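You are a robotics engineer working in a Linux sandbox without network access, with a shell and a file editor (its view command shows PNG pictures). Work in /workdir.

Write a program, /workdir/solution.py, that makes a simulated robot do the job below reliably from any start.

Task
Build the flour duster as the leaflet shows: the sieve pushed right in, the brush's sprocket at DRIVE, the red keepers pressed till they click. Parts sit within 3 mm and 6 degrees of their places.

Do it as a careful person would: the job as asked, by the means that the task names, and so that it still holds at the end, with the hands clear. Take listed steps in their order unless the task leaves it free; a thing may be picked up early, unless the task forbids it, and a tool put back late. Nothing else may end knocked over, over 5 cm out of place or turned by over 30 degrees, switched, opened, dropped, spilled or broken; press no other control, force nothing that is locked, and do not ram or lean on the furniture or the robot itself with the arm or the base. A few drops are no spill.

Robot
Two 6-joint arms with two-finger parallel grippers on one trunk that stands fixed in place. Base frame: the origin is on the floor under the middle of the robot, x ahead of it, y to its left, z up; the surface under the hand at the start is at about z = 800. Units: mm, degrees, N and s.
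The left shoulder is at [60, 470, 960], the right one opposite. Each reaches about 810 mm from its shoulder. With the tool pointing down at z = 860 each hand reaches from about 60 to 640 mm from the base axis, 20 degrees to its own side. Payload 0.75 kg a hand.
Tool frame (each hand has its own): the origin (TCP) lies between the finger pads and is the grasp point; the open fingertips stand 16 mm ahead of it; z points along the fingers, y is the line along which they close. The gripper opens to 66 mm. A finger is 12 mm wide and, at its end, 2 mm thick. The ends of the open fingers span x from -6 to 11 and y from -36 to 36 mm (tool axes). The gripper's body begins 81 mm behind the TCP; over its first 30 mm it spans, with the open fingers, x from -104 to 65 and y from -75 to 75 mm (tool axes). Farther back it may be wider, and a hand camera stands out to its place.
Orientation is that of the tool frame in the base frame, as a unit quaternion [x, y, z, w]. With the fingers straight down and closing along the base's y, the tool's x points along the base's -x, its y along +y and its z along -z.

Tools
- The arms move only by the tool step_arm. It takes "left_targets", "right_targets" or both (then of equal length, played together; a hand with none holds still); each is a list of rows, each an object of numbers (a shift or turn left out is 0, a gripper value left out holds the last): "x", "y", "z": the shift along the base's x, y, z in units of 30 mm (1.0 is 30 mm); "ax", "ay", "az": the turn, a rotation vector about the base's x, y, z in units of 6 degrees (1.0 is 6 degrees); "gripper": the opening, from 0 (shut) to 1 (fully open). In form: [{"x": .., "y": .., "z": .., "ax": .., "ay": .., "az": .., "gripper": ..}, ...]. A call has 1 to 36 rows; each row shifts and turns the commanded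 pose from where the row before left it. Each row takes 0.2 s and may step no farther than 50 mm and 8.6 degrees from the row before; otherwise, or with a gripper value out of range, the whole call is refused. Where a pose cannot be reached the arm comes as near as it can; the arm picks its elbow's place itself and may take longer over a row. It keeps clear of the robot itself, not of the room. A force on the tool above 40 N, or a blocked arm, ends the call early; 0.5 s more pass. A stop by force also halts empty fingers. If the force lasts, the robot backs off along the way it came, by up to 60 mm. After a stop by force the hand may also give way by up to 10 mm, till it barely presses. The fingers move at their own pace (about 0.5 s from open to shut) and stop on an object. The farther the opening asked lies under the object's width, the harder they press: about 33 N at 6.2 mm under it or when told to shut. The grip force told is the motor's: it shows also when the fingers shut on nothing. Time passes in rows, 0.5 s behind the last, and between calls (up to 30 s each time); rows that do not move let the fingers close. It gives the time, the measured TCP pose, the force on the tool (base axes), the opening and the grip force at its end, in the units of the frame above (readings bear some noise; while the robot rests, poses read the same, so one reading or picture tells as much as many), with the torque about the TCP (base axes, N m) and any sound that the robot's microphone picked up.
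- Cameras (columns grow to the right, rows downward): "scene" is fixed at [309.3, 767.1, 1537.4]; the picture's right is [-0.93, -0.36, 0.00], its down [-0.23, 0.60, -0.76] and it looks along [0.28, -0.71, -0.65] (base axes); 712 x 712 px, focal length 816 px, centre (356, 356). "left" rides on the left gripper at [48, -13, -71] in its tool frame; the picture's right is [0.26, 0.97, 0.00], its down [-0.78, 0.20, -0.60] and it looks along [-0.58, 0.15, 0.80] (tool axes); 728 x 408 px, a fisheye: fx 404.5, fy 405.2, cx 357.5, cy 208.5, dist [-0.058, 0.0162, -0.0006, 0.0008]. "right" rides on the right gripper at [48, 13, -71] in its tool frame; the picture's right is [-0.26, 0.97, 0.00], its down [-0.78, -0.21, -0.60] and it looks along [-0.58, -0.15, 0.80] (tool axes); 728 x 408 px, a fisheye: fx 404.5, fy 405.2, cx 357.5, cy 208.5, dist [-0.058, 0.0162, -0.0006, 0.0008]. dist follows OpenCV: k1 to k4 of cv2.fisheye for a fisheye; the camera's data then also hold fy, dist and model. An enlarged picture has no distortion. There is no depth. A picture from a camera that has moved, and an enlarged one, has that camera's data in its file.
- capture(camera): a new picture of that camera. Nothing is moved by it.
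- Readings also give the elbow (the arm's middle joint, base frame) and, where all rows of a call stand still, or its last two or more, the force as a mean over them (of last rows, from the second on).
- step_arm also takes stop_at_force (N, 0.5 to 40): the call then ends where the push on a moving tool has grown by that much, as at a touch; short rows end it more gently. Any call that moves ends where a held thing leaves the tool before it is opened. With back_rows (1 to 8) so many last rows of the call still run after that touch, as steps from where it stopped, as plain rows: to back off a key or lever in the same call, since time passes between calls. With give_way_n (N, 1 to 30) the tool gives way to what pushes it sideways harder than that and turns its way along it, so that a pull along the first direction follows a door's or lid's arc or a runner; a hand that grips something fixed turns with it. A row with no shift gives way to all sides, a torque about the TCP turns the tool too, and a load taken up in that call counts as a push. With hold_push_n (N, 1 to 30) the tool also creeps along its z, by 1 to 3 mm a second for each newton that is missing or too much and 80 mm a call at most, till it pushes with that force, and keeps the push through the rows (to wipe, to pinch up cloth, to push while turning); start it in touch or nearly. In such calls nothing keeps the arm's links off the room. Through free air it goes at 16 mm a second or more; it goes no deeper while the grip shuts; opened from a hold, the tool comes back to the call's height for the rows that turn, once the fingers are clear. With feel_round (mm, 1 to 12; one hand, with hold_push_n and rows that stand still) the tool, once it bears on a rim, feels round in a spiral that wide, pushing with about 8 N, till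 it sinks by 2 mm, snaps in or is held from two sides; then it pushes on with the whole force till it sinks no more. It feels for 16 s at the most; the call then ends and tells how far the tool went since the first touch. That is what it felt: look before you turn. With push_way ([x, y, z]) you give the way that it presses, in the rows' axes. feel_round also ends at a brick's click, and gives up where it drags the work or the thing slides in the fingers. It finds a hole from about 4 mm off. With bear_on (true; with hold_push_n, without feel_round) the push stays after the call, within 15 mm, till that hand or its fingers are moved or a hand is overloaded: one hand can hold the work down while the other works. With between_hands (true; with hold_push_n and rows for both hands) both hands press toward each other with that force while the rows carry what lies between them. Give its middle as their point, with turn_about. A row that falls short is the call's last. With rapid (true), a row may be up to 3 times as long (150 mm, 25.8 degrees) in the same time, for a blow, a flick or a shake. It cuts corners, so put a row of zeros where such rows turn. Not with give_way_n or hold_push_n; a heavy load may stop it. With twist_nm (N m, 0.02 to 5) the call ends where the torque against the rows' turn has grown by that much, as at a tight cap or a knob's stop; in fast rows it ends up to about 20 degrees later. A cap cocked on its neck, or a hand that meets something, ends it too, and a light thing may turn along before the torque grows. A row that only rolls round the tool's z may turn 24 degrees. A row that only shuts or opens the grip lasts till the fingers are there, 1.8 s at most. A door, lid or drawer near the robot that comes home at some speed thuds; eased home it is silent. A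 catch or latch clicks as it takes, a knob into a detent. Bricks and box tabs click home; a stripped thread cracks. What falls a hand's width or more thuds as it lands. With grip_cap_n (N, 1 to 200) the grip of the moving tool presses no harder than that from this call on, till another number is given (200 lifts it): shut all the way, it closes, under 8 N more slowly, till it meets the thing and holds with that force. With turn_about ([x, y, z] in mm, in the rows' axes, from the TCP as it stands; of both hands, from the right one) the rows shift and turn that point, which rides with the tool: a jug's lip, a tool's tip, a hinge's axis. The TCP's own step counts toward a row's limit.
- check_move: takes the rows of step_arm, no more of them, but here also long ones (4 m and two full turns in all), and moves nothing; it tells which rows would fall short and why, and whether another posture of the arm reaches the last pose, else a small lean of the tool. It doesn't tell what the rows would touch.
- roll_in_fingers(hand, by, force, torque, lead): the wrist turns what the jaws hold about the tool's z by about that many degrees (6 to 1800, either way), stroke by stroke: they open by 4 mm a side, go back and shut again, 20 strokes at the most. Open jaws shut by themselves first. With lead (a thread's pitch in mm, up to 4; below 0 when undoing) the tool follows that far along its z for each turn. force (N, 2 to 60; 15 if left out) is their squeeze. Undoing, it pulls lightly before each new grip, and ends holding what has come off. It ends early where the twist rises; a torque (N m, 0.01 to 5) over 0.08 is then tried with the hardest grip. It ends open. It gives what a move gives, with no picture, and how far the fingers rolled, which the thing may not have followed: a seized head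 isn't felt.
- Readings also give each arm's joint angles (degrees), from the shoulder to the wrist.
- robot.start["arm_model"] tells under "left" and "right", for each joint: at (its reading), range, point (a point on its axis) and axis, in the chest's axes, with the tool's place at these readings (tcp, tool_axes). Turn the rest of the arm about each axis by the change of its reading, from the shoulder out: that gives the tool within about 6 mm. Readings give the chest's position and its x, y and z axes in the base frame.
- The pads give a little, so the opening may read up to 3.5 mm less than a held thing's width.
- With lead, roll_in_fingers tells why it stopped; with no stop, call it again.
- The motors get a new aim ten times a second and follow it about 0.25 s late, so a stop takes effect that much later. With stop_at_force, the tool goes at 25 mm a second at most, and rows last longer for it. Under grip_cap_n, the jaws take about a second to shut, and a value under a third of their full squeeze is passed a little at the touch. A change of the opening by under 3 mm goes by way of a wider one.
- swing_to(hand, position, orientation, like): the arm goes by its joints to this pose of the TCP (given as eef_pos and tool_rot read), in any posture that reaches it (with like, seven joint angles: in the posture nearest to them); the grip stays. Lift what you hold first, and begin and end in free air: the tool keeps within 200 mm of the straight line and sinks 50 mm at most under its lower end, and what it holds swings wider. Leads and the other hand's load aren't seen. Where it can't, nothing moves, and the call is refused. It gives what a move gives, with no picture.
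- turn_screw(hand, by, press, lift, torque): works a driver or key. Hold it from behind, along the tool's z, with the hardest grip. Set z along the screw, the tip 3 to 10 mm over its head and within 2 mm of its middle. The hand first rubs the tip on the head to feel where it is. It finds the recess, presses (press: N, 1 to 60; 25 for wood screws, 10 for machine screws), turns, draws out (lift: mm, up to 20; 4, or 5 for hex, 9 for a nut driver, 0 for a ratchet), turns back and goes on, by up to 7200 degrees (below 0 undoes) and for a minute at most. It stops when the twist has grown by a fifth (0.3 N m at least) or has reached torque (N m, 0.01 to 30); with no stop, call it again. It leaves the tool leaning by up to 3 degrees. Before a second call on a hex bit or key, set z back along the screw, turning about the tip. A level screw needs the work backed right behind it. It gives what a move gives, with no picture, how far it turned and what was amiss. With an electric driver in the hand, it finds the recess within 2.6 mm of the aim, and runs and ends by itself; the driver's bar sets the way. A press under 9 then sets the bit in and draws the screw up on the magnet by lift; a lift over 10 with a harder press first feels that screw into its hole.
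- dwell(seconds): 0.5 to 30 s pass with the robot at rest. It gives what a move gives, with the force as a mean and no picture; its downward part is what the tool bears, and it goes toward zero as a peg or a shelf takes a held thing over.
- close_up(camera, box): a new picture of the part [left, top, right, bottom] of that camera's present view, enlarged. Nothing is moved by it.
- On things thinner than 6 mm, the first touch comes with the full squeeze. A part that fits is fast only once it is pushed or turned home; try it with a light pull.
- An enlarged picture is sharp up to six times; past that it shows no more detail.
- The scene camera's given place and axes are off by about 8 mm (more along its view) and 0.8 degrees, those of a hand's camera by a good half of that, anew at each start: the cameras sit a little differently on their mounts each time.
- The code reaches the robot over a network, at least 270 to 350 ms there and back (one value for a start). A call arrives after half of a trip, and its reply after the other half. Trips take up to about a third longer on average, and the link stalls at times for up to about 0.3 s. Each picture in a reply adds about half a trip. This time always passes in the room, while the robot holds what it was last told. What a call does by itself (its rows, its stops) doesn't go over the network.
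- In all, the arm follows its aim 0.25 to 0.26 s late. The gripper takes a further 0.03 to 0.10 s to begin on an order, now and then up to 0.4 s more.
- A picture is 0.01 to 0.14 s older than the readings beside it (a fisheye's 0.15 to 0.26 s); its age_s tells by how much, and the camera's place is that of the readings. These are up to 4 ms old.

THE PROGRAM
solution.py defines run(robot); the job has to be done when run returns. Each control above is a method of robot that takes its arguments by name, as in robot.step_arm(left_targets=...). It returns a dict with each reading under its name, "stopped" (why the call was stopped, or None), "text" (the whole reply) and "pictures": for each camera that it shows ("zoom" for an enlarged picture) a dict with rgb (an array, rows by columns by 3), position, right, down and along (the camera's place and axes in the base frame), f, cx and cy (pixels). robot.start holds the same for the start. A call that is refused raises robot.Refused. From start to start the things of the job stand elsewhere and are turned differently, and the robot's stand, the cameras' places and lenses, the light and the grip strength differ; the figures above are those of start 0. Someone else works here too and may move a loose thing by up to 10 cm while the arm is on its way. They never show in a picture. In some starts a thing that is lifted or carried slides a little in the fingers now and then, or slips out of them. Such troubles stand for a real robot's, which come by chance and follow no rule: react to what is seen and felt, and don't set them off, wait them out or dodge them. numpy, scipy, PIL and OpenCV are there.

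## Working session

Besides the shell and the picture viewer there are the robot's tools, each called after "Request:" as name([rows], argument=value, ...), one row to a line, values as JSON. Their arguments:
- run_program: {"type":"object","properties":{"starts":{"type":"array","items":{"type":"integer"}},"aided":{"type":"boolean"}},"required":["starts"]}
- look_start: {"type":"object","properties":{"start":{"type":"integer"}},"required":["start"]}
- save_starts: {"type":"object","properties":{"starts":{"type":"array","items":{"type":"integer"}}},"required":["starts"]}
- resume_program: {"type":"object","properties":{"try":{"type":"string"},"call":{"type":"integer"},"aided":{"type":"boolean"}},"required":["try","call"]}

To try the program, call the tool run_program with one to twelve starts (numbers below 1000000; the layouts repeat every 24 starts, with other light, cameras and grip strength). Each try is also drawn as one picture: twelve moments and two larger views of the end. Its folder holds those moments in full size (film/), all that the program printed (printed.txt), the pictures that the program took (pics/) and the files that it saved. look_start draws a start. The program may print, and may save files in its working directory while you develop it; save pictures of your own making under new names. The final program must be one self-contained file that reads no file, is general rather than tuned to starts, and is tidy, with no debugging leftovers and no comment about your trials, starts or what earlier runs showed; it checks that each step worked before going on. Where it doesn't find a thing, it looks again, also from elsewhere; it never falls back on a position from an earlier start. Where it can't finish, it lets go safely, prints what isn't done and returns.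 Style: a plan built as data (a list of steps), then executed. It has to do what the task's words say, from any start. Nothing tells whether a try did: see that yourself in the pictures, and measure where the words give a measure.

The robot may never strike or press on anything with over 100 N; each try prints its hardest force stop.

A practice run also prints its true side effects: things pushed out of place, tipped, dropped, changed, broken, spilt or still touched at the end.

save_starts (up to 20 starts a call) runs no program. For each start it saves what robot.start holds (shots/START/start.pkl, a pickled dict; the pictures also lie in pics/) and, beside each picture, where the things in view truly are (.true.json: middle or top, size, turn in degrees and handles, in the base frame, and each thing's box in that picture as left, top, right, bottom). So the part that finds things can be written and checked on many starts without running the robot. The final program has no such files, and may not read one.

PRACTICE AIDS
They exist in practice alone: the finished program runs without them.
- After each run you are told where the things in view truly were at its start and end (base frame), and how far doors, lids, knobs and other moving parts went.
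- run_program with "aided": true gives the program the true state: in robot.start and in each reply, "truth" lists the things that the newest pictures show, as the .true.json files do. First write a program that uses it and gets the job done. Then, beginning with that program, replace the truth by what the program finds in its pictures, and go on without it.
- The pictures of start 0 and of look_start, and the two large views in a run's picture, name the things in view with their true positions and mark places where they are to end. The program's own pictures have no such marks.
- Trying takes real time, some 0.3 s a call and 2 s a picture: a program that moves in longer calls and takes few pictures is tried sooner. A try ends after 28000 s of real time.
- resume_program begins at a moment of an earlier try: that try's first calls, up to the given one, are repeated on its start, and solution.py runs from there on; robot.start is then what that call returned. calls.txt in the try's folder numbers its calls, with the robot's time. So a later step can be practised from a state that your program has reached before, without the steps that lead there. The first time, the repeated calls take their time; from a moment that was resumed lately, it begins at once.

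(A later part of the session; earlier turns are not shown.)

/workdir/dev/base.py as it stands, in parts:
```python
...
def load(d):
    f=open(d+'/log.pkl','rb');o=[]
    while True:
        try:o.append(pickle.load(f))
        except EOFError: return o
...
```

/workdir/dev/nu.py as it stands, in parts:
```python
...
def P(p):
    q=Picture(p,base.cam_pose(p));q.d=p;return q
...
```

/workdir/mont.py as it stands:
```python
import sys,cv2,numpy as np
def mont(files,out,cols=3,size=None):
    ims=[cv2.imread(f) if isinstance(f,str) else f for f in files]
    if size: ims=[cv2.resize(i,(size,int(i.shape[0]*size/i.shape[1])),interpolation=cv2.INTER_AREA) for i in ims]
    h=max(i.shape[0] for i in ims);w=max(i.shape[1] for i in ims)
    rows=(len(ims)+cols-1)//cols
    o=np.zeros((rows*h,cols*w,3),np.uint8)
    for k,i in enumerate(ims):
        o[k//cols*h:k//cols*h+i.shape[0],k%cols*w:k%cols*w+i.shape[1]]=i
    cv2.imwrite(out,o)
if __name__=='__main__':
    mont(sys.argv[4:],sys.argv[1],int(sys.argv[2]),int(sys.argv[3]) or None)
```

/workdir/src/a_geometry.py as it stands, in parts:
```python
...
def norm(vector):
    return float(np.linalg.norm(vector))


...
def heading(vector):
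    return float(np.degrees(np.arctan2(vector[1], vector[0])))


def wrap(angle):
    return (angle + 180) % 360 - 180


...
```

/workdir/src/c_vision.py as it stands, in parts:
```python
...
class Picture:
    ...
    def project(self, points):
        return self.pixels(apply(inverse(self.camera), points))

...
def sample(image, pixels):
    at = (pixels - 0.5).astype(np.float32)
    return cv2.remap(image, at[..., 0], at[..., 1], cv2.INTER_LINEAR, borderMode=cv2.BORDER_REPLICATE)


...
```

View /workdir/v/a.png

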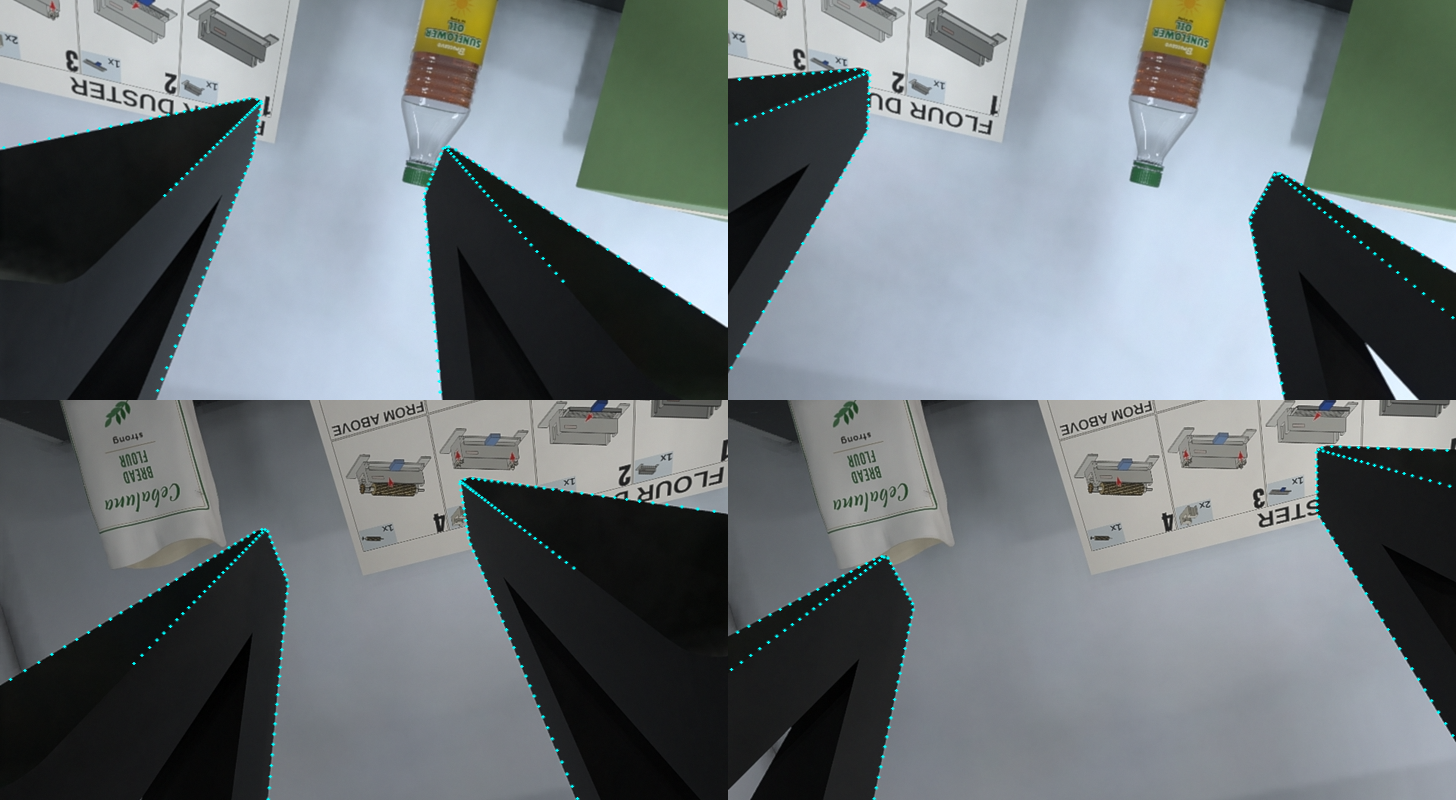

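```bash
cd /workdir
cd dev; cat > t21.py <<'E'
from nu import *
import json
L=[]
for s in range(24):
    th={}
    d=pickle.load(open(f'../shots/{s}/start.pkl','rb'))
    seen=[]
    for f in sorted(glob.glob(f'../shots/{s}/pics/*.true.json')):
        for t in json.load(open(f))['things']:
            if not any(t['name']==u['name'] and t['centre']==u['centre'] for u in seen): seen.append(t)
    for r in glob.glob(f'../runs/01[12]_start{s}'):
        for n,k,rep in base.load(r):
            if n=='capture':
                for t in rep['truth']:
                    if not any(t['name']==u['name'] and norm(np.array(t['centre'])-u['centre'])<3 for u in seen): seen.append(t)
                break
    L.append(seen);o=[]
    for nm,sh in(('trough','T'),('drawer','S'),('bearing','b'),('keeper','k'),('roller','R'),('duster lid','L')):
        for t in seen:
            if t['name'].endswith(nm):
                c=np.array(t['centre']);side=1 if c[1]>0 else -1;v=c[:2]-[60,470*side]
                o.append('%s%s%d/%d%s'%(sh,'-' if side<0 else '+',norm(v),wrap(t['yaw']-heading(v)),'t%d'%t['tilt'] if t['tilt'] and sh!='R' else ''))
    print(s,' '.join(o))
pickle.dump(L,open('layouts.pkl','wb'))
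# table edge
for s in (0,3,7,12):
    d=pickle.load(open(f'../shots/{s}/start.pkl','rb'));p=P(d['pictures']['scene'])
    xs,ys=np.meshgrid(np.arange(0,1000,2.5),np.arange(700,-700,-2.5));im=sample(p.rgb,p.project(np.stack([xs,ys,xs*0+800],-1)))[:,:,::-1].copy()
    for x in range(0,400,40): cv2.line(im,(x,0),(x,8),(0,255,255));cv2.line(im,(x,275),(x,285),(0,255,255))
    L.append((255*(im/255.)**.6).astype(np.uint8))
mont(L[24:],'../v/a.png',4)
E
python3 t21.py
```

```text
0 T-701/89 S+692/-119t8 b+387/-19 b+530/138t16 k+459/152 k+427/-6 R-477/-100 L-599/-126
1 T+724/-144 S+668/-77 b+445/-171 b+531/-179 k+521/90 k+581/103 R-521/-126 L-623/-85
2 T+650/-92 S+652/-63 b+582/28 b+384/9 k+474/13t23 k+551/-103 R-518/-113 L-640/-109
3 T+693/47 S+652/-77 b+484/-25t17 b+544/-100 k+342/11 k+446/-62t22 R-534/-114 L-675/37
4 T-718/-138 S+712/-73 b+518/-33t25 b+520/-158t26 k+498/-137 k+600/-140 R-453/-88 L-556/-123
5 T-574/-27 S+680/104 b+577/-14 b+703/138 k+535/-124 k+685/59t90 R-498/-99 L-648/-118
6 T+574/-135 S+635/-51t6 b+630/94 b+405/-29 k+429/-113 k+485/51 R-528/-125 L-720/65
7 T-530/-41 S+713/37 b+570/18 b+597/176 k+474/12 k+474/26 R-516/-101 L-419/69
8 T+697/-87 S+664/25 b+543/140 b+568/82 k+499/-100 k+488/32 R-474/-93 L-593/-106
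9 T+683/-42 S+676/121t8 b+533/51 b+490/-144 k+303/-152 k+553/-17 R-563/-114 L-445/-126
10 T+535/83 S+414/6t3 b+677/-143 b+648/-146 k+547/109 k+624/147 R-513/-109 L-632/118
11 T+753/-51 S+653/-72 b+507/-98t90 b+588/159 k+482/95 k+563/-24 R-493/-90 L-595/-111
12 T+722/32 S+682/-159 b+544/-179 b+571/-122 k+552/-85 k+507/67 R-506/-121 L-623/-115
13 T+750/-44 S+654/103 b+534/-52 b+580/102 k+392/-143 k+509/-13 R-519/-112 L-623/-97
14 T+720/-134 S+603/98t5 b+494/-94 b+505/-94 k+470/-59 k+417/-90 R-493/-83 L-611/97
15 T-729/-117 S+697/-68 b+586/-73 b-592/4 k+518/81 k+546/-75t90 R-460/-98 L-543/84
16 T+738/-171 S+483/-175t4 b+575/60 b+584/51 k+580/107 k+528/-81 R-551/-104 L-702/-109
17 T-659/117 S+581/89 b+504/137 b+650/-23 k+397/4 k+498/-11 R-516/-102 L-606/-94
18 T+722/-58 S+633/93 b+478/-96 b+572/30 k+408/-59 k+472/37 R-518/-119 L-456/56t9
19 T-563/119 S+715/-64t8 b+338/-81 b+481/29t90 k+421/-89 k+531/-3 R-482/-113 L-636/-81
20 T+688/51 S+668/-77 b+532/130 b+540/84 k+488/91 k+496/51 R-513/-104 L-616/55
21 T+665/121 S+668/-77 b+578/17 b+547/94t90 k+370/123 k+414/-162 R-533/-106 L-667/109
22 T+614/177 S+735/31 b+534/-6 b+588/-18 k+473/-84t90 k+515/-4 R-538/-98 L-683/-155
23 T+706/-105 S+682/-163t8 b+516/-48t23 b+437/99 k+379/160 k+549/-51 R-490/-101 L-626/60
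```

View /workdir/v/a.png

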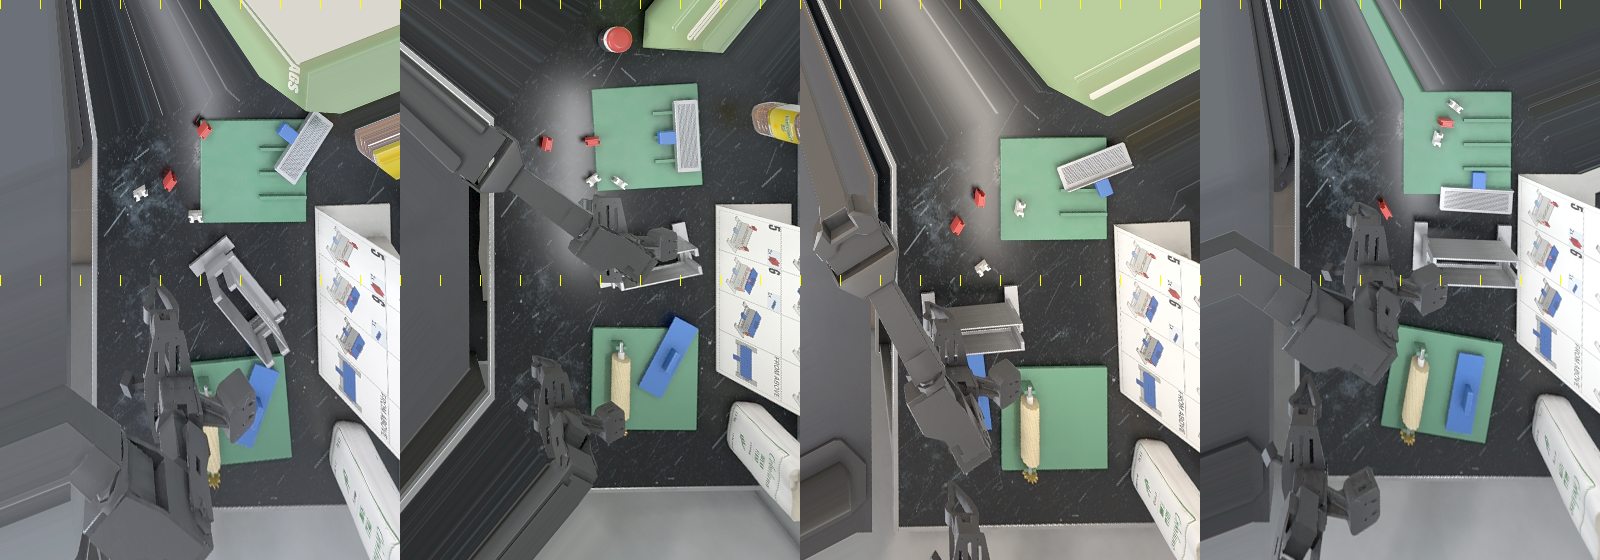

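```bash
cd /workdir/dev; cat > t22.py <<'E'
from nu import *
L=pickle.load(open('layouts.pkl','rb'))
for s,seen in enumerate(L):
    g=lambda n:[t for t in seen if n in t['name']]
    b=g('parts board');f=g('fittings')
    o=[(t['name'].split()[-1],[int(a) for a in t['centre'][:2]],int(t['yaw'])) for t in seen if not any(t['name'].endswith(n) for n in('trough','drawer','bearing','keeper','roller','duster lid'))]
    print(s,' '.join('%s(%d,%d)%d'%(n,*c,y) for n,c,y in o))
print({t['name']:t['size'] for seen in L for t in seen})
E
python3 t22.py
```

```text
0 board(640,270)-90
1 board(640,320)-90
2 board(626,-306)-95
3 board(632,354)-87Traceback (most recent call last):
  File "/workdir/dev/t22.py", line 6, in <module>
    o=[(t['name'].split()[-1],[int(a) for a in t['centre'][:2]],int(t['yaw'])) for t in seen if not any(t['name'].endswith(n) for n in('trough','drawer','bearing','keeper','roller','duster lid'))]
                                                                    ~^^^^^^^
KeyError: 'yaw'
```

```bash
cd /workdir; ls; ls src dev; wc -l src/* dev/base.py dev/shapes.py dev/parts.py dev/nu.py
```

```text
dev
mont.py
ov.py
pics
runs
shots
solution.py
src
start0
v
dev:
D_cal.pkl
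D_finger.pkl
D_hzoom_bearing.pkl
D_hzoom_drawer.pkl
D_hzoom_dusterlid.pkl
D_hzoom_keeper.pkl
D_hzoom_roller.pkl
D_hzoom_trough.pkl
D_szoom_bearing.pkl
D_szoom_drawer.pkl
D_szoom_dusterlid.pkl
D_szoom_keeper.pkl
D_szoom_roller.pkl
D_szoom_trough.pkl
V_bearing.pkl
V_keeper.pkl
__pycache__
base.py
cad.py
calposes.pkl
data.py
layouts.pkl
lid.txt
nu.py
parts.py
shapes.py
t1.py
t10.py
t11.py
t12.py
t13.py
t14.py
t15.py
t16.py
t17.py
t18.py
t19.py
t2.py
t20.py
t21.py
t22.py
t3.py
t4.py
t5.py
t6.py
t7.py
t8.py
t9.py
tviews.pkl
util.py

src:
a_geometry.py
c_vision.py
  167 src/a_geometry.py
  233 src/c_vision.py
  109 dev/base.py
   25 dev/shapes.py
   14 dev/parts.py
   42 dev/nu.py
  590 total
```

```bash
cd /workdir; cat src/a_geometry.py; cat src/c_vision.py
```

```text
import itertools

import cv2
import numpy as np
from scipy.optimize import least_squares
from scipy.spatial import ConvexHull
from scipy.spatial.transform import Rotation

# ---------------------------------------------------------------- geometry

X, Y, Z = np.eye(3)
TABLE = 800.0


def rot(vector):
    return cv2.Rodrigues(np.radians(np.asarray(vector, float)))[0]


def rotvec(matrix):
    return Rotation.from_matrix(matrix[:3, :3]).as_rotvec(degrees=True)


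def pose(rotation=None, place=(0, 0, 0)):
    T = np.eye(4)
    if rotation is not None:
        T[:3, :3] = rotation
    T[:3, 3] = place
    return T


def shift(x=0.0, y=0.0, z=0.0):
    return pose(None, (x, y, z))


def turn(axis, angle):
    return pose(rot(axis * angle))


def flat(x, y, z, yaw):
    return pose(rot(Z * yaw), (x, y, z))


def inverse(T):
    return pose(T[:3, :3].T, -T[:3, :3].T @ T[:3, 3])


def apply(T, points):
    return np.asarray(points, float) @ T[:3, :3].T + T[:3, 3]


def nudge(T, step):
    """T moved by a shift and a rotation vector given in its own axes."""
    return T @ pose(rot(step[3:]), step[:3])


def gap(A, B):
    """Distance (mm) and angle (degrees) between two poses."""
    return norm(A[:3, 3] - B[:3, 3]), norm(rotvec(A[:3, :3].T @ B[:3, :3]))


def blend(A, B, t):
    return pose(A[:3, :3] @ rot(t * rotvec(A[:3, :3].T @ B[:3, :3])), (1 - t) * A[:3, 3] + t * B[:3, 3])


def norm(vector):
    return float(np.linalg.norm(vector))


def unit(vectors):
    vectors = np.asarray(vectors, float)
    return vectors / (np.linalg.norm(vectors, axis=-1, keepdims=True) + 1e-12)


def angle_between(a, b):
    return float(np.degrees(np.arccos(np.clip(unit(a) @ unit(b), -1, 1))))


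def heading(vector):
    return float(np.degrees(np.arctan2(vector[1], vector[0])))


def wrap(angle):
    return (angle + 180) % 360 - 180


# ---------------------------------------------------------------- solids


def box(x0, x1, y0, y1, z0, z1):
    return np.array(list(itertools.product((x0, x1), (y0, y1), (z0, z1))), float)


def bevelled(bevel, *limits):
    corners = box(*limits)
    inward = np.sign(corners.mean(0) - corners) * bevel
    return np.vstack([corners + inward * (1 - axis) for axis in np.eye(3)])


def prism(axis, start, end, outline):
    """A convex outline in the other two axes, drawn out along one axis."""
    return np.array([np.insert(np.array(p, float), axis, at) for at in (start, end) for p in outline])


def rod(x0, x1, radius, sides=20):
    angles = np.arange(sides) * 2 * np.pi / sides
    return prism(0, x0, x1, radius * np.stack([np.cos(angles), np.sin(angles)], 1))


def mirrored(pieces, *axes):
    for axis in axes:
        pieces = pieces + [p * (1 - 2 * axis) for p in pieces]
    return pieces


class Solid:
    """A union of convex pieces, with points sampled along its edges."""

    def __init__(self, pieces, colours=None, step=2.0):
        self.pieces = pieces
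        self.colours = colours if isinstance(colours, list) else [colours] * len(pieces)
        self.corners = np.vstack(pieces)
        self.middle = (self.corners.min(0) + self.corners.max(0)) / 2
        self.radius = np.linalg.norm(self.corners - self.middle, axis=1).max()
        faces, samples, first = [], [], 0
        for index, piece in enumerate(pieces):
            planes = ConvexHull(piece).equations
            planes = planes[np.unique(planes.round(4) + 0.0, axis=0, return_index=True)[1]]
            faces.append(planes)
            on = np.abs(piece @ planes[:, :3].T + planes[:, 3]) < 1e-4
            for i, j in itertools.combinations(range(len(piece)), 2):
                shared = np.flatnonzero(on[i] & on[j])
                if len(shared) > 1:
                    count = norm(piece[i] - piece[j]) / step
                    count = int(min(count, 8 + count / 2) + (0.618 * (i + j)) % 1)
                    samples += [(first + i, first + j, index, (k + 0.5) / count, *planes[shared[:2], :3].ravel())
                                for k in range(count)]
            first += len(piece)
        most = max(map(len, faces))
        self.planes = np.array([np.vstack([f] + [f[:1]] * (most - len(f))) for f in faces])
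        samples = np.array(samples)
        a, b = self.corners[samples[:, 0].astype(int)], self.corners[samples[:, 1].astype(int)]
        points, along = a + (b - a) * samples[:, 3:4], unit(b - a)
        side = unit(np.cross(along, (0.31, 0.53, 0.79)))
        filled = np.mean([self.depth(points + 0.1 * (side * np.cos(w) + np.cross(along, side) * np.sin(w))) > -1e-6
                          for w in np.arange(36) * np.pi / 18], 0)
        self.sharp = (samples[:, 4:7] * samples[:, 7:10]).sum(1) < 0.9
        real = np.where(self.sharp, np.abs(filled - 0.5) > 0.04, True) & (filled < 0.9)
        self.samples, self.points, self.along, self.sharp = samples[real], points[real], along[real], self.sharp[real]
        self.normals = self.samples[:, 4:].reshape(-1, 2, 3)
        self.owner = self.samples[:, 2].astype(int)

    def depth(self, points):
        """How deep points lie in the solid; below zero outside."""
        return -(np.tensordot(points, self.planes[..., :3], (1, 2)) + self.planes[..., 3]).max(2).min(1)

    def hides(self, points, eye, grown=-0.05):
        start = np.tensordot(points, self.planes[..., :3], (1, 2)) + self.planes[..., 3] - grown
        rate = self.planes[..., :3] @ eye + self.planes[..., 3] - grown - start
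        at = -start / np.where(np.abs(rate) < 1e-9, 1e-9, rate)
        enter, leave = np.where(rate < 0, at, 0).max(2), np.where(rate >= 0, at, 1).min(2)
        return (np.maximum(enter, 0) < np.minimum(leave, 1)).any(1)

    def edges_seen(self, eye, most):
        facing = np.einsum('nfj,nj->nf', self.normals, eye - self.points) > 0
        seen = np.flatnonzero(np.where(self.sharp, facing.any(1), facing[:, 0] != facing[:, 1]))
        seen = seen[np.linspace(0, len(seen) - 1, min(most, len(seen))).astype(int)]
        return seen[~self.hides(self.points[seen], eye)]
from a_geometry import *
# ---------------------------------------------------------------- pictures and model fitting


def ramp(value, low, high):
    return np.clip((value - low) / (high - low), 0, 1)


class Picture:
    """A picture with its lens, its camera's pose and what stands in front of it."""

    def __init__(self, data, camera):
        self.rgb, self.camera = np.asarray(data['rgb']), camera
        self.focal = np.array([data['f'], data.get('fy', data['f'])], float)
        self.centre = np.array([data['cx'], data['cy']], float)
        self.fisheye = data['dist'] if data.get('model') == 'fisheye' else None
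        self.size = np.array(self.rgb.shape[1::-1])
        self.tone = cv2.GaussianBlur(np.sqrt(self.rgb.astype(np.float32) + 10) * 16, (0, 0), 0.8)
        self.covered = np.zeros(self.rgb.shape[:2], np.uint8)
        self.masks = {}

    def bent(self, angle):
        return angle * np.polyval([*self.fisheye[::-1], 1], angle * angle)

    def pixels(self, points):
        """Where points given in the camera's axes appear."""
        if self.fisheye is None:
            scale = 1 / np.maximum(points[..., 2:], 1e-3)
        else:
            aside = np.linalg.norm(points[..., :2], axis=-1, keepdims=True) + 1e-9
            scale = self.bent(np.arctan2(aside, points[..., 2:])) / aside
        return self.centre + self.focal * points[..., :2] * scale

    def project(self, points):
        return self.pixels(apply(inverse(self.camera), points))

    def rays(self, pixels):
        """The directions of pixels in the base frame."""
        flat_on = (np.asarray(pixels, float) - self.centre) / self.focal
        if self.fisheye is not None:
            aside = np.linalg.norm(flat_on, axis=-1, keepdims=True) + 1e-9
            angles = np.linspace(0, 1.5, 150)
            flat_on = flat_on / aside * np.tan(np.interp(aside, self.bent(angles), angles))
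        return unit(np.concatenate([flat_on, np.ones_like(flat_on[..., :1])], -1)) @ self.camera[:3, :3].T

    def on_plane(self, pixels, height):
        rays, eye = self.rays(pixels), self.camera[:3, 3]
        return eye + rays * (height - eye[2]) / np.minimum(rays[..., 2:], -1e-3)

    def shows(self, pixels, border=3):
        inside = ((pixels > border) & (pixels < self.size - border)).all(-1)
        at = np.clip(pixels, 0, self.size - 1).astype(int)
        return inside & (self.covered[at[..., 1], at[..., 0]] == 0)

    def scale(self, place):
        """Pixels to the millimetre at a place."""
        return self.focal[0] / max(apply(inverse(self.camera), place)[2] if self.fisheye is None
                                   else norm(place - self.camera[:3, 3]), 20)

    def paint(self, canvas, pieces, T, shrink=1.0, origin=0):
        seen = inverse(self.camera) @ T
        for piece in pieces:
            points = apply(seen, piece)
            if points[:, 2].min() > 1:
                outline = np.clip((self.pixels(points) * shrink - origin - 0.5) * 8, -1e5, 1e5).astype(np.int32)
                cv2.fillConvexPoly(canvas, cv2.convexHull(outline), 1, shift=3)
        return canvas

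    def cover(self, pieces, T, border=4):
        """Marks the part of the picture that these pieces hide."""
        area = self.paint(np.zeros_like(self.covered), pieces, T)
        self.covered |= cv2.dilate(area, np.ones((2 * border + 1,) * 2, np.uint8))

    def mask(self, colour):
        """How much each pixel looks like the colour, from 0 to 1."""
        if colour not in self.masks:
            r, g, b = cv2.split(cv2.GaussianBlur(self.rgb.astype(np.float32), (0, 0), 0.8) + 12)
            low, high = np.minimum(np.minimum(r, g), b), np.maximum(np.maximum(r, g), b)
            self.masks[colour] = {
                'red': lambda: ramp(r / np.maximum(g, b), 1.3, 1.7) * ramp(r, 60, 85),
                'blue': lambda: ramp(b / r, 1.35, 1.7) * ramp(b / g, 1.15, 1.35) * ramp(b, 45, 70),
                'tan': lambda: ramp(r / b, 1.15, 1.3) * ramp(r / g, 0.88, 0.96) * ramp(g / b, 1.05, 1.15) * ramp(r, 60, 90),
                'white': lambda: ramp(low / high, 0.62, 0.78) * ramp(low, 75, 125),
            }[colour]().astype(np.float32)
        return self.masks[colour]


def sample(image, pixels):
    at = (pixels - 0.5).astype(np.float32)
    return cv2.remap(image, at[..., 0], at[..., 1], cv2.INTER_LINEAR, borderMode=cv2.BORDER_REPLICATE)


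def outline(solid, picture, T, hiders=(), most=700):
    """The solid's edge points that the picture shows: their numbers, pixels and normals."""
    eye, seen = picture.camera[:3, 3], inverse(picture.camera) @ T
    index = solid.edges_seen(apply(inverse(T), eye), 2 * most)
    points = apply(seen, solid.points[index])
    index = index[(points[:, 2] > 10) & picture.shows(picture.pixels(points))]
    index = index[np.linspace(0, len(index) - 1, min(most, len(index))).astype(int)]
    for other, place in hiders:
        index = index[~other.hides(apply(inverse(place) @ T, solid.points[index]), apply(inverse(place), eye), 0.3)]
    pixels = picture.pixels(apply(seen, solid.points[index]))
    along = unit(picture.pixels(apply(seen, solid.points[index] + 0.1 * solid.along[index])) - pixels)
    return index, pixels, along[:, ::-1] * (-1, 1)


def edges_near(solid, picture, index, pixels, normals, reach, keep=5):
    """For each edge point, the offsets and strengths of the picture's edges along its normal."""
    steps = np.arange(-int(reach) - 2, int(reach) + 3)
    line = pixels[:, None] + normals[:, None] * steps[:, None]
    along = normals[:, None, ::-1] * (-1, 1)
    tones = np.array([sample(picture.tone, line + aside * along) for aside in (-3, -1, 1, 3)])
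    slopes = (tones[:, :, 2:] - tones[:, :, :-2]) / 3.5
    mean = slopes.mean(0)
    slope = np.sqrt(np.einsum('nsc,nsc->ns', mean, mean))
    uneven = np.sqrt(np.einsum('ansc,ansc->ns', slopes - mean, slopes - mean) / 4)
    before, here, after = slope[:, :-2], slope[:, 1:-1], slope[:, 2:]
    strength = np.where((here > before) & (here >= after), np.maximum(here - uneven[:, 1:-1] - 0.4, 0), 0)
    strength = strength / (strength + np.float32(3)) * picture.shows(line[:, 2:-2], 0)
    for colour in set(solid.colours) - {None}:
        rows = np.array([c == colour for c in solid.colours])[solid.owner[index]]
        if rows.any():
            like = sample(picture.mask(colour), line[rows])
            strength[rows] *= 0.1 + 0.9 * np.maximum(like[:, :-4], like[:, 4:])
    offset = steps[2:-2] + 0.5 * (before - after) / np.minimum(before - 2 * here + after, -1e-6)
    best = np.argsort(-strength, 1)[:, :keep]
    return np.take_along_axis(np.clip(offset, -reach - 1, reach + 1), best, 1), np.take_along_axis(strength, best, 1)


def fit(solid, picture, T, doubt, hiders=(), tries=24, seed=0):
    """Lays the solid's edges on the picture's. T is right within doubt: mm across and along
    the view, degrees of tilt and of heading. Gives the pose and how well the edges match."""
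    doubt = np.array(doubt, float)[[0, 0, 1, 2, 2, 3]]
    ray = unit(apply(T, solid.middle) - picture.camera[:3, 3])
    across = unit(np.cross(ray, picture.camera[:3, 1]))
    axes = np.array([across, np.cross(ray, across), ray])

    def moved_by(step):
        middle = apply(T, solid.middle)
        return pose(rot(step[3:]), middle + step[:3] @ axes) @ pose(None, -middle) @ T

    chance, moved, score = np.random.default_rng(seed), np.zeros(6), 0.0
    for share in (1, 0.5, 0.2, 0, 0) if tries > 1 else (0, 0):
        index, pixels, normals = outline(solid, picture, T, hiders, 300 if share else 600)
        if len(index) < 15:
            return T, 0.0
        J = np.stack([((picture.project(apply(moved_by(e * 0.01), solid.points[index])) - pixels) * normals).sum(1)
                      for e in np.eye(6)], 1) * 100
        fine = max(0.7, 0.22 * picture.scale(apply(T, solid.middle)))
        spread = share * np.sqrt(np.mean((J * doubt) ** 2) * 6)
        offset, strength = edges_near(solid, picture, index, pixels, normals, min(2 * spread + 4 * fine, 70))
        steps = chance.normal(size=(tries if share else 1, 6)) * doubt * share * 0.8
        steps[0] = 0
        for width in np.geomspace(max(spread / 3, 1.5 * fine), max(spread / 12, fine), 9 if share else 4):
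            miss = (offset - (steps @ J.T)[..., None]).astype(np.float32) / np.float32(width)
            match = strength * np.exp(-0.5 * np.minimum(miss * miss, 60))
            belief = match / (match.sum(2, keepdims=True) + 0.15) * (40 / len(index) / width ** 2)
            normal = (J.T * belief.sum(2)[:, None]) @ J + np.diag(doubt ** -2.0)
            pull = (belief * offset).sum(2) @ J - moved / doubt ** 2
            steps = np.linalg.solve(normal, pull[..., None])[..., 0]
        scores = match.max(2).mean(1)
        best = np.argmax(scores - 0.003 * (((steps + moved) / doubt) ** 2).sum(1))
        T, moved, score = moved_by(steps[best]), moved + steps[best], scores[best]
    return T, float(score)


def best_fit(solid, picture, T, doubt, hiders=(), rounds=4):
    """Fits again from the best pose so far till the match grows no better."""
    T, score = fit(solid, picture, T, doubt, hiders)
    for seed in range(1, rounds):
        other, match = fit(solid, picture, T, doubt, hiders, 36, seed)
        settled = match < score + 0.01
        if match > score:
            T, score = other, match
        if settled:
            break
    return T, score


def search(part, picture, place, span, rotations):
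    """Slides the part, in each of these rotations, over the picture within span of a place.
    Gives (score, pose) for each rotation, best first."""
    solid, eye = part.solid, picture.camera[:3, 3]
    shrink = min(1.0, 30 / solid.radius / picture.scale(place))
    slide = int(span * picture.scale(place) * shrink) + 1
    half = 48 + slide
    origin = picture.project(place) * shrink - half

    def window(image, border):
        blurred = cv2.GaussianBlur(image, (0, 0), 0.45 / shrink)
        return cv2.warpAffine(blurred, np.c_[np.eye(2) * shrink, shrink / 2 - 0.5 - origin], (2 * half,) * 2,
                              borderMode=border)

    free = window((picture.covered == 0).astype(np.float32), cv2.BORDER_CONSTANT)
    tone = window(picture.tone, cv2.BORDER_REPLICATE)
    dx, dy = cv2.Sobel(tone, -1, 1, 0) / 8, cv2.Sobel(tone, -1, 0, 1) / 8
    slopes = np.array([np.linalg.norm(dx * np.cos(a) + dy * np.sin(a), axis=2) for a in np.arange(8) * np.pi / 8])
    maps = [cv2.GaussianBlur(np.maximum(s - 0.8 * t, 0) / (s + 8) * free, (0, 0), 0.8)
            for s, t in zip(slopes, np.roll(slopes, 4, 0))]
    maps = np.lib.stride_tricks.sliding_window_view(np.array(maps, np.float32), (2 * slide + 1,) * 2, (1, 2))
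    if part.colour:
        colour = (window(picture.mask(part.colour), cv2.BORDER_REPLICATE) - 0.5) * free
    found = []
    for R in rotations:
        T = pose(R, place - R @ solid.middle)
        index = solid.edges_seen(apply(inverse(T), eye), 150)
        points = apply(T, solid.points[index])
        pixels = picture.project(points)
        along = picture.project(points + solid.along[index] @ R.T) - pixels
        way = np.round(np.arctan2(along[:, 1], along[:, 0]) / np.pi * 8 + 4).astype(int) % 8
        at = np.clip(pixels * shrink - origin - slide, 0, 95).astype(int)
        scores = maps[way, at[:, 1], at[:, 0]].mean(0)
        if part.colour:
            area = picture.paint(np.zeros((96, 96), np.uint8), part.coloured, T, shrink, origin + slide)
            ring = cv2.dilate(area, np.ones((7, 7), np.uint8)) - area
            kernel = (area / max(area.sum(), 1) - ring / max(ring.sum(), 1)).astype(np.float32)
            scores = scores + 0.6 * cv2.matchTemplate(colour, kernel, cv2.TM_CCORR)
        row, column = np.unravel_index(scores.argmax(), scores.shape)
        middle = picture.on_plane(picture.project(place) + (np.array([column, row]) - slide) / shrink, place[2])
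        found.append((float(scores.max()), pose(R, middle - R @ solid.middle)))
    return sorted(found, key=lambda f: -f[0])


def colour_match(part, picture, T):
    """The part's colour within its outline less that just outside, from -1 to 1."""
    shrink = min(1.0, 60 / part.solid.radius / picture.scale(T[:3, 3]))
    size = tuple((picture.size * shrink).astype(int))
    area = picture.paint(np.zeros(size[::-1], np.uint8), part.coloured, T, shrink)
    ring = cv2.dilate(area, np.ones((9, 9), np.uint8)) - area
    free = cv2.resize(picture.covered, size, interpolation=cv2.INTER_NEAREST) == 0
    colour = cv2.resize(picture.mask(part.colour), size, interpolation=cv2.INTER_AREA)
    inside, outside = colour[(area > 0) & free], colour[(ring > 0) & free]
    return float(inside.mean() - outside.mean()) if len(inside) > 0.2 * area.sum() and len(outside) else 0.0
```

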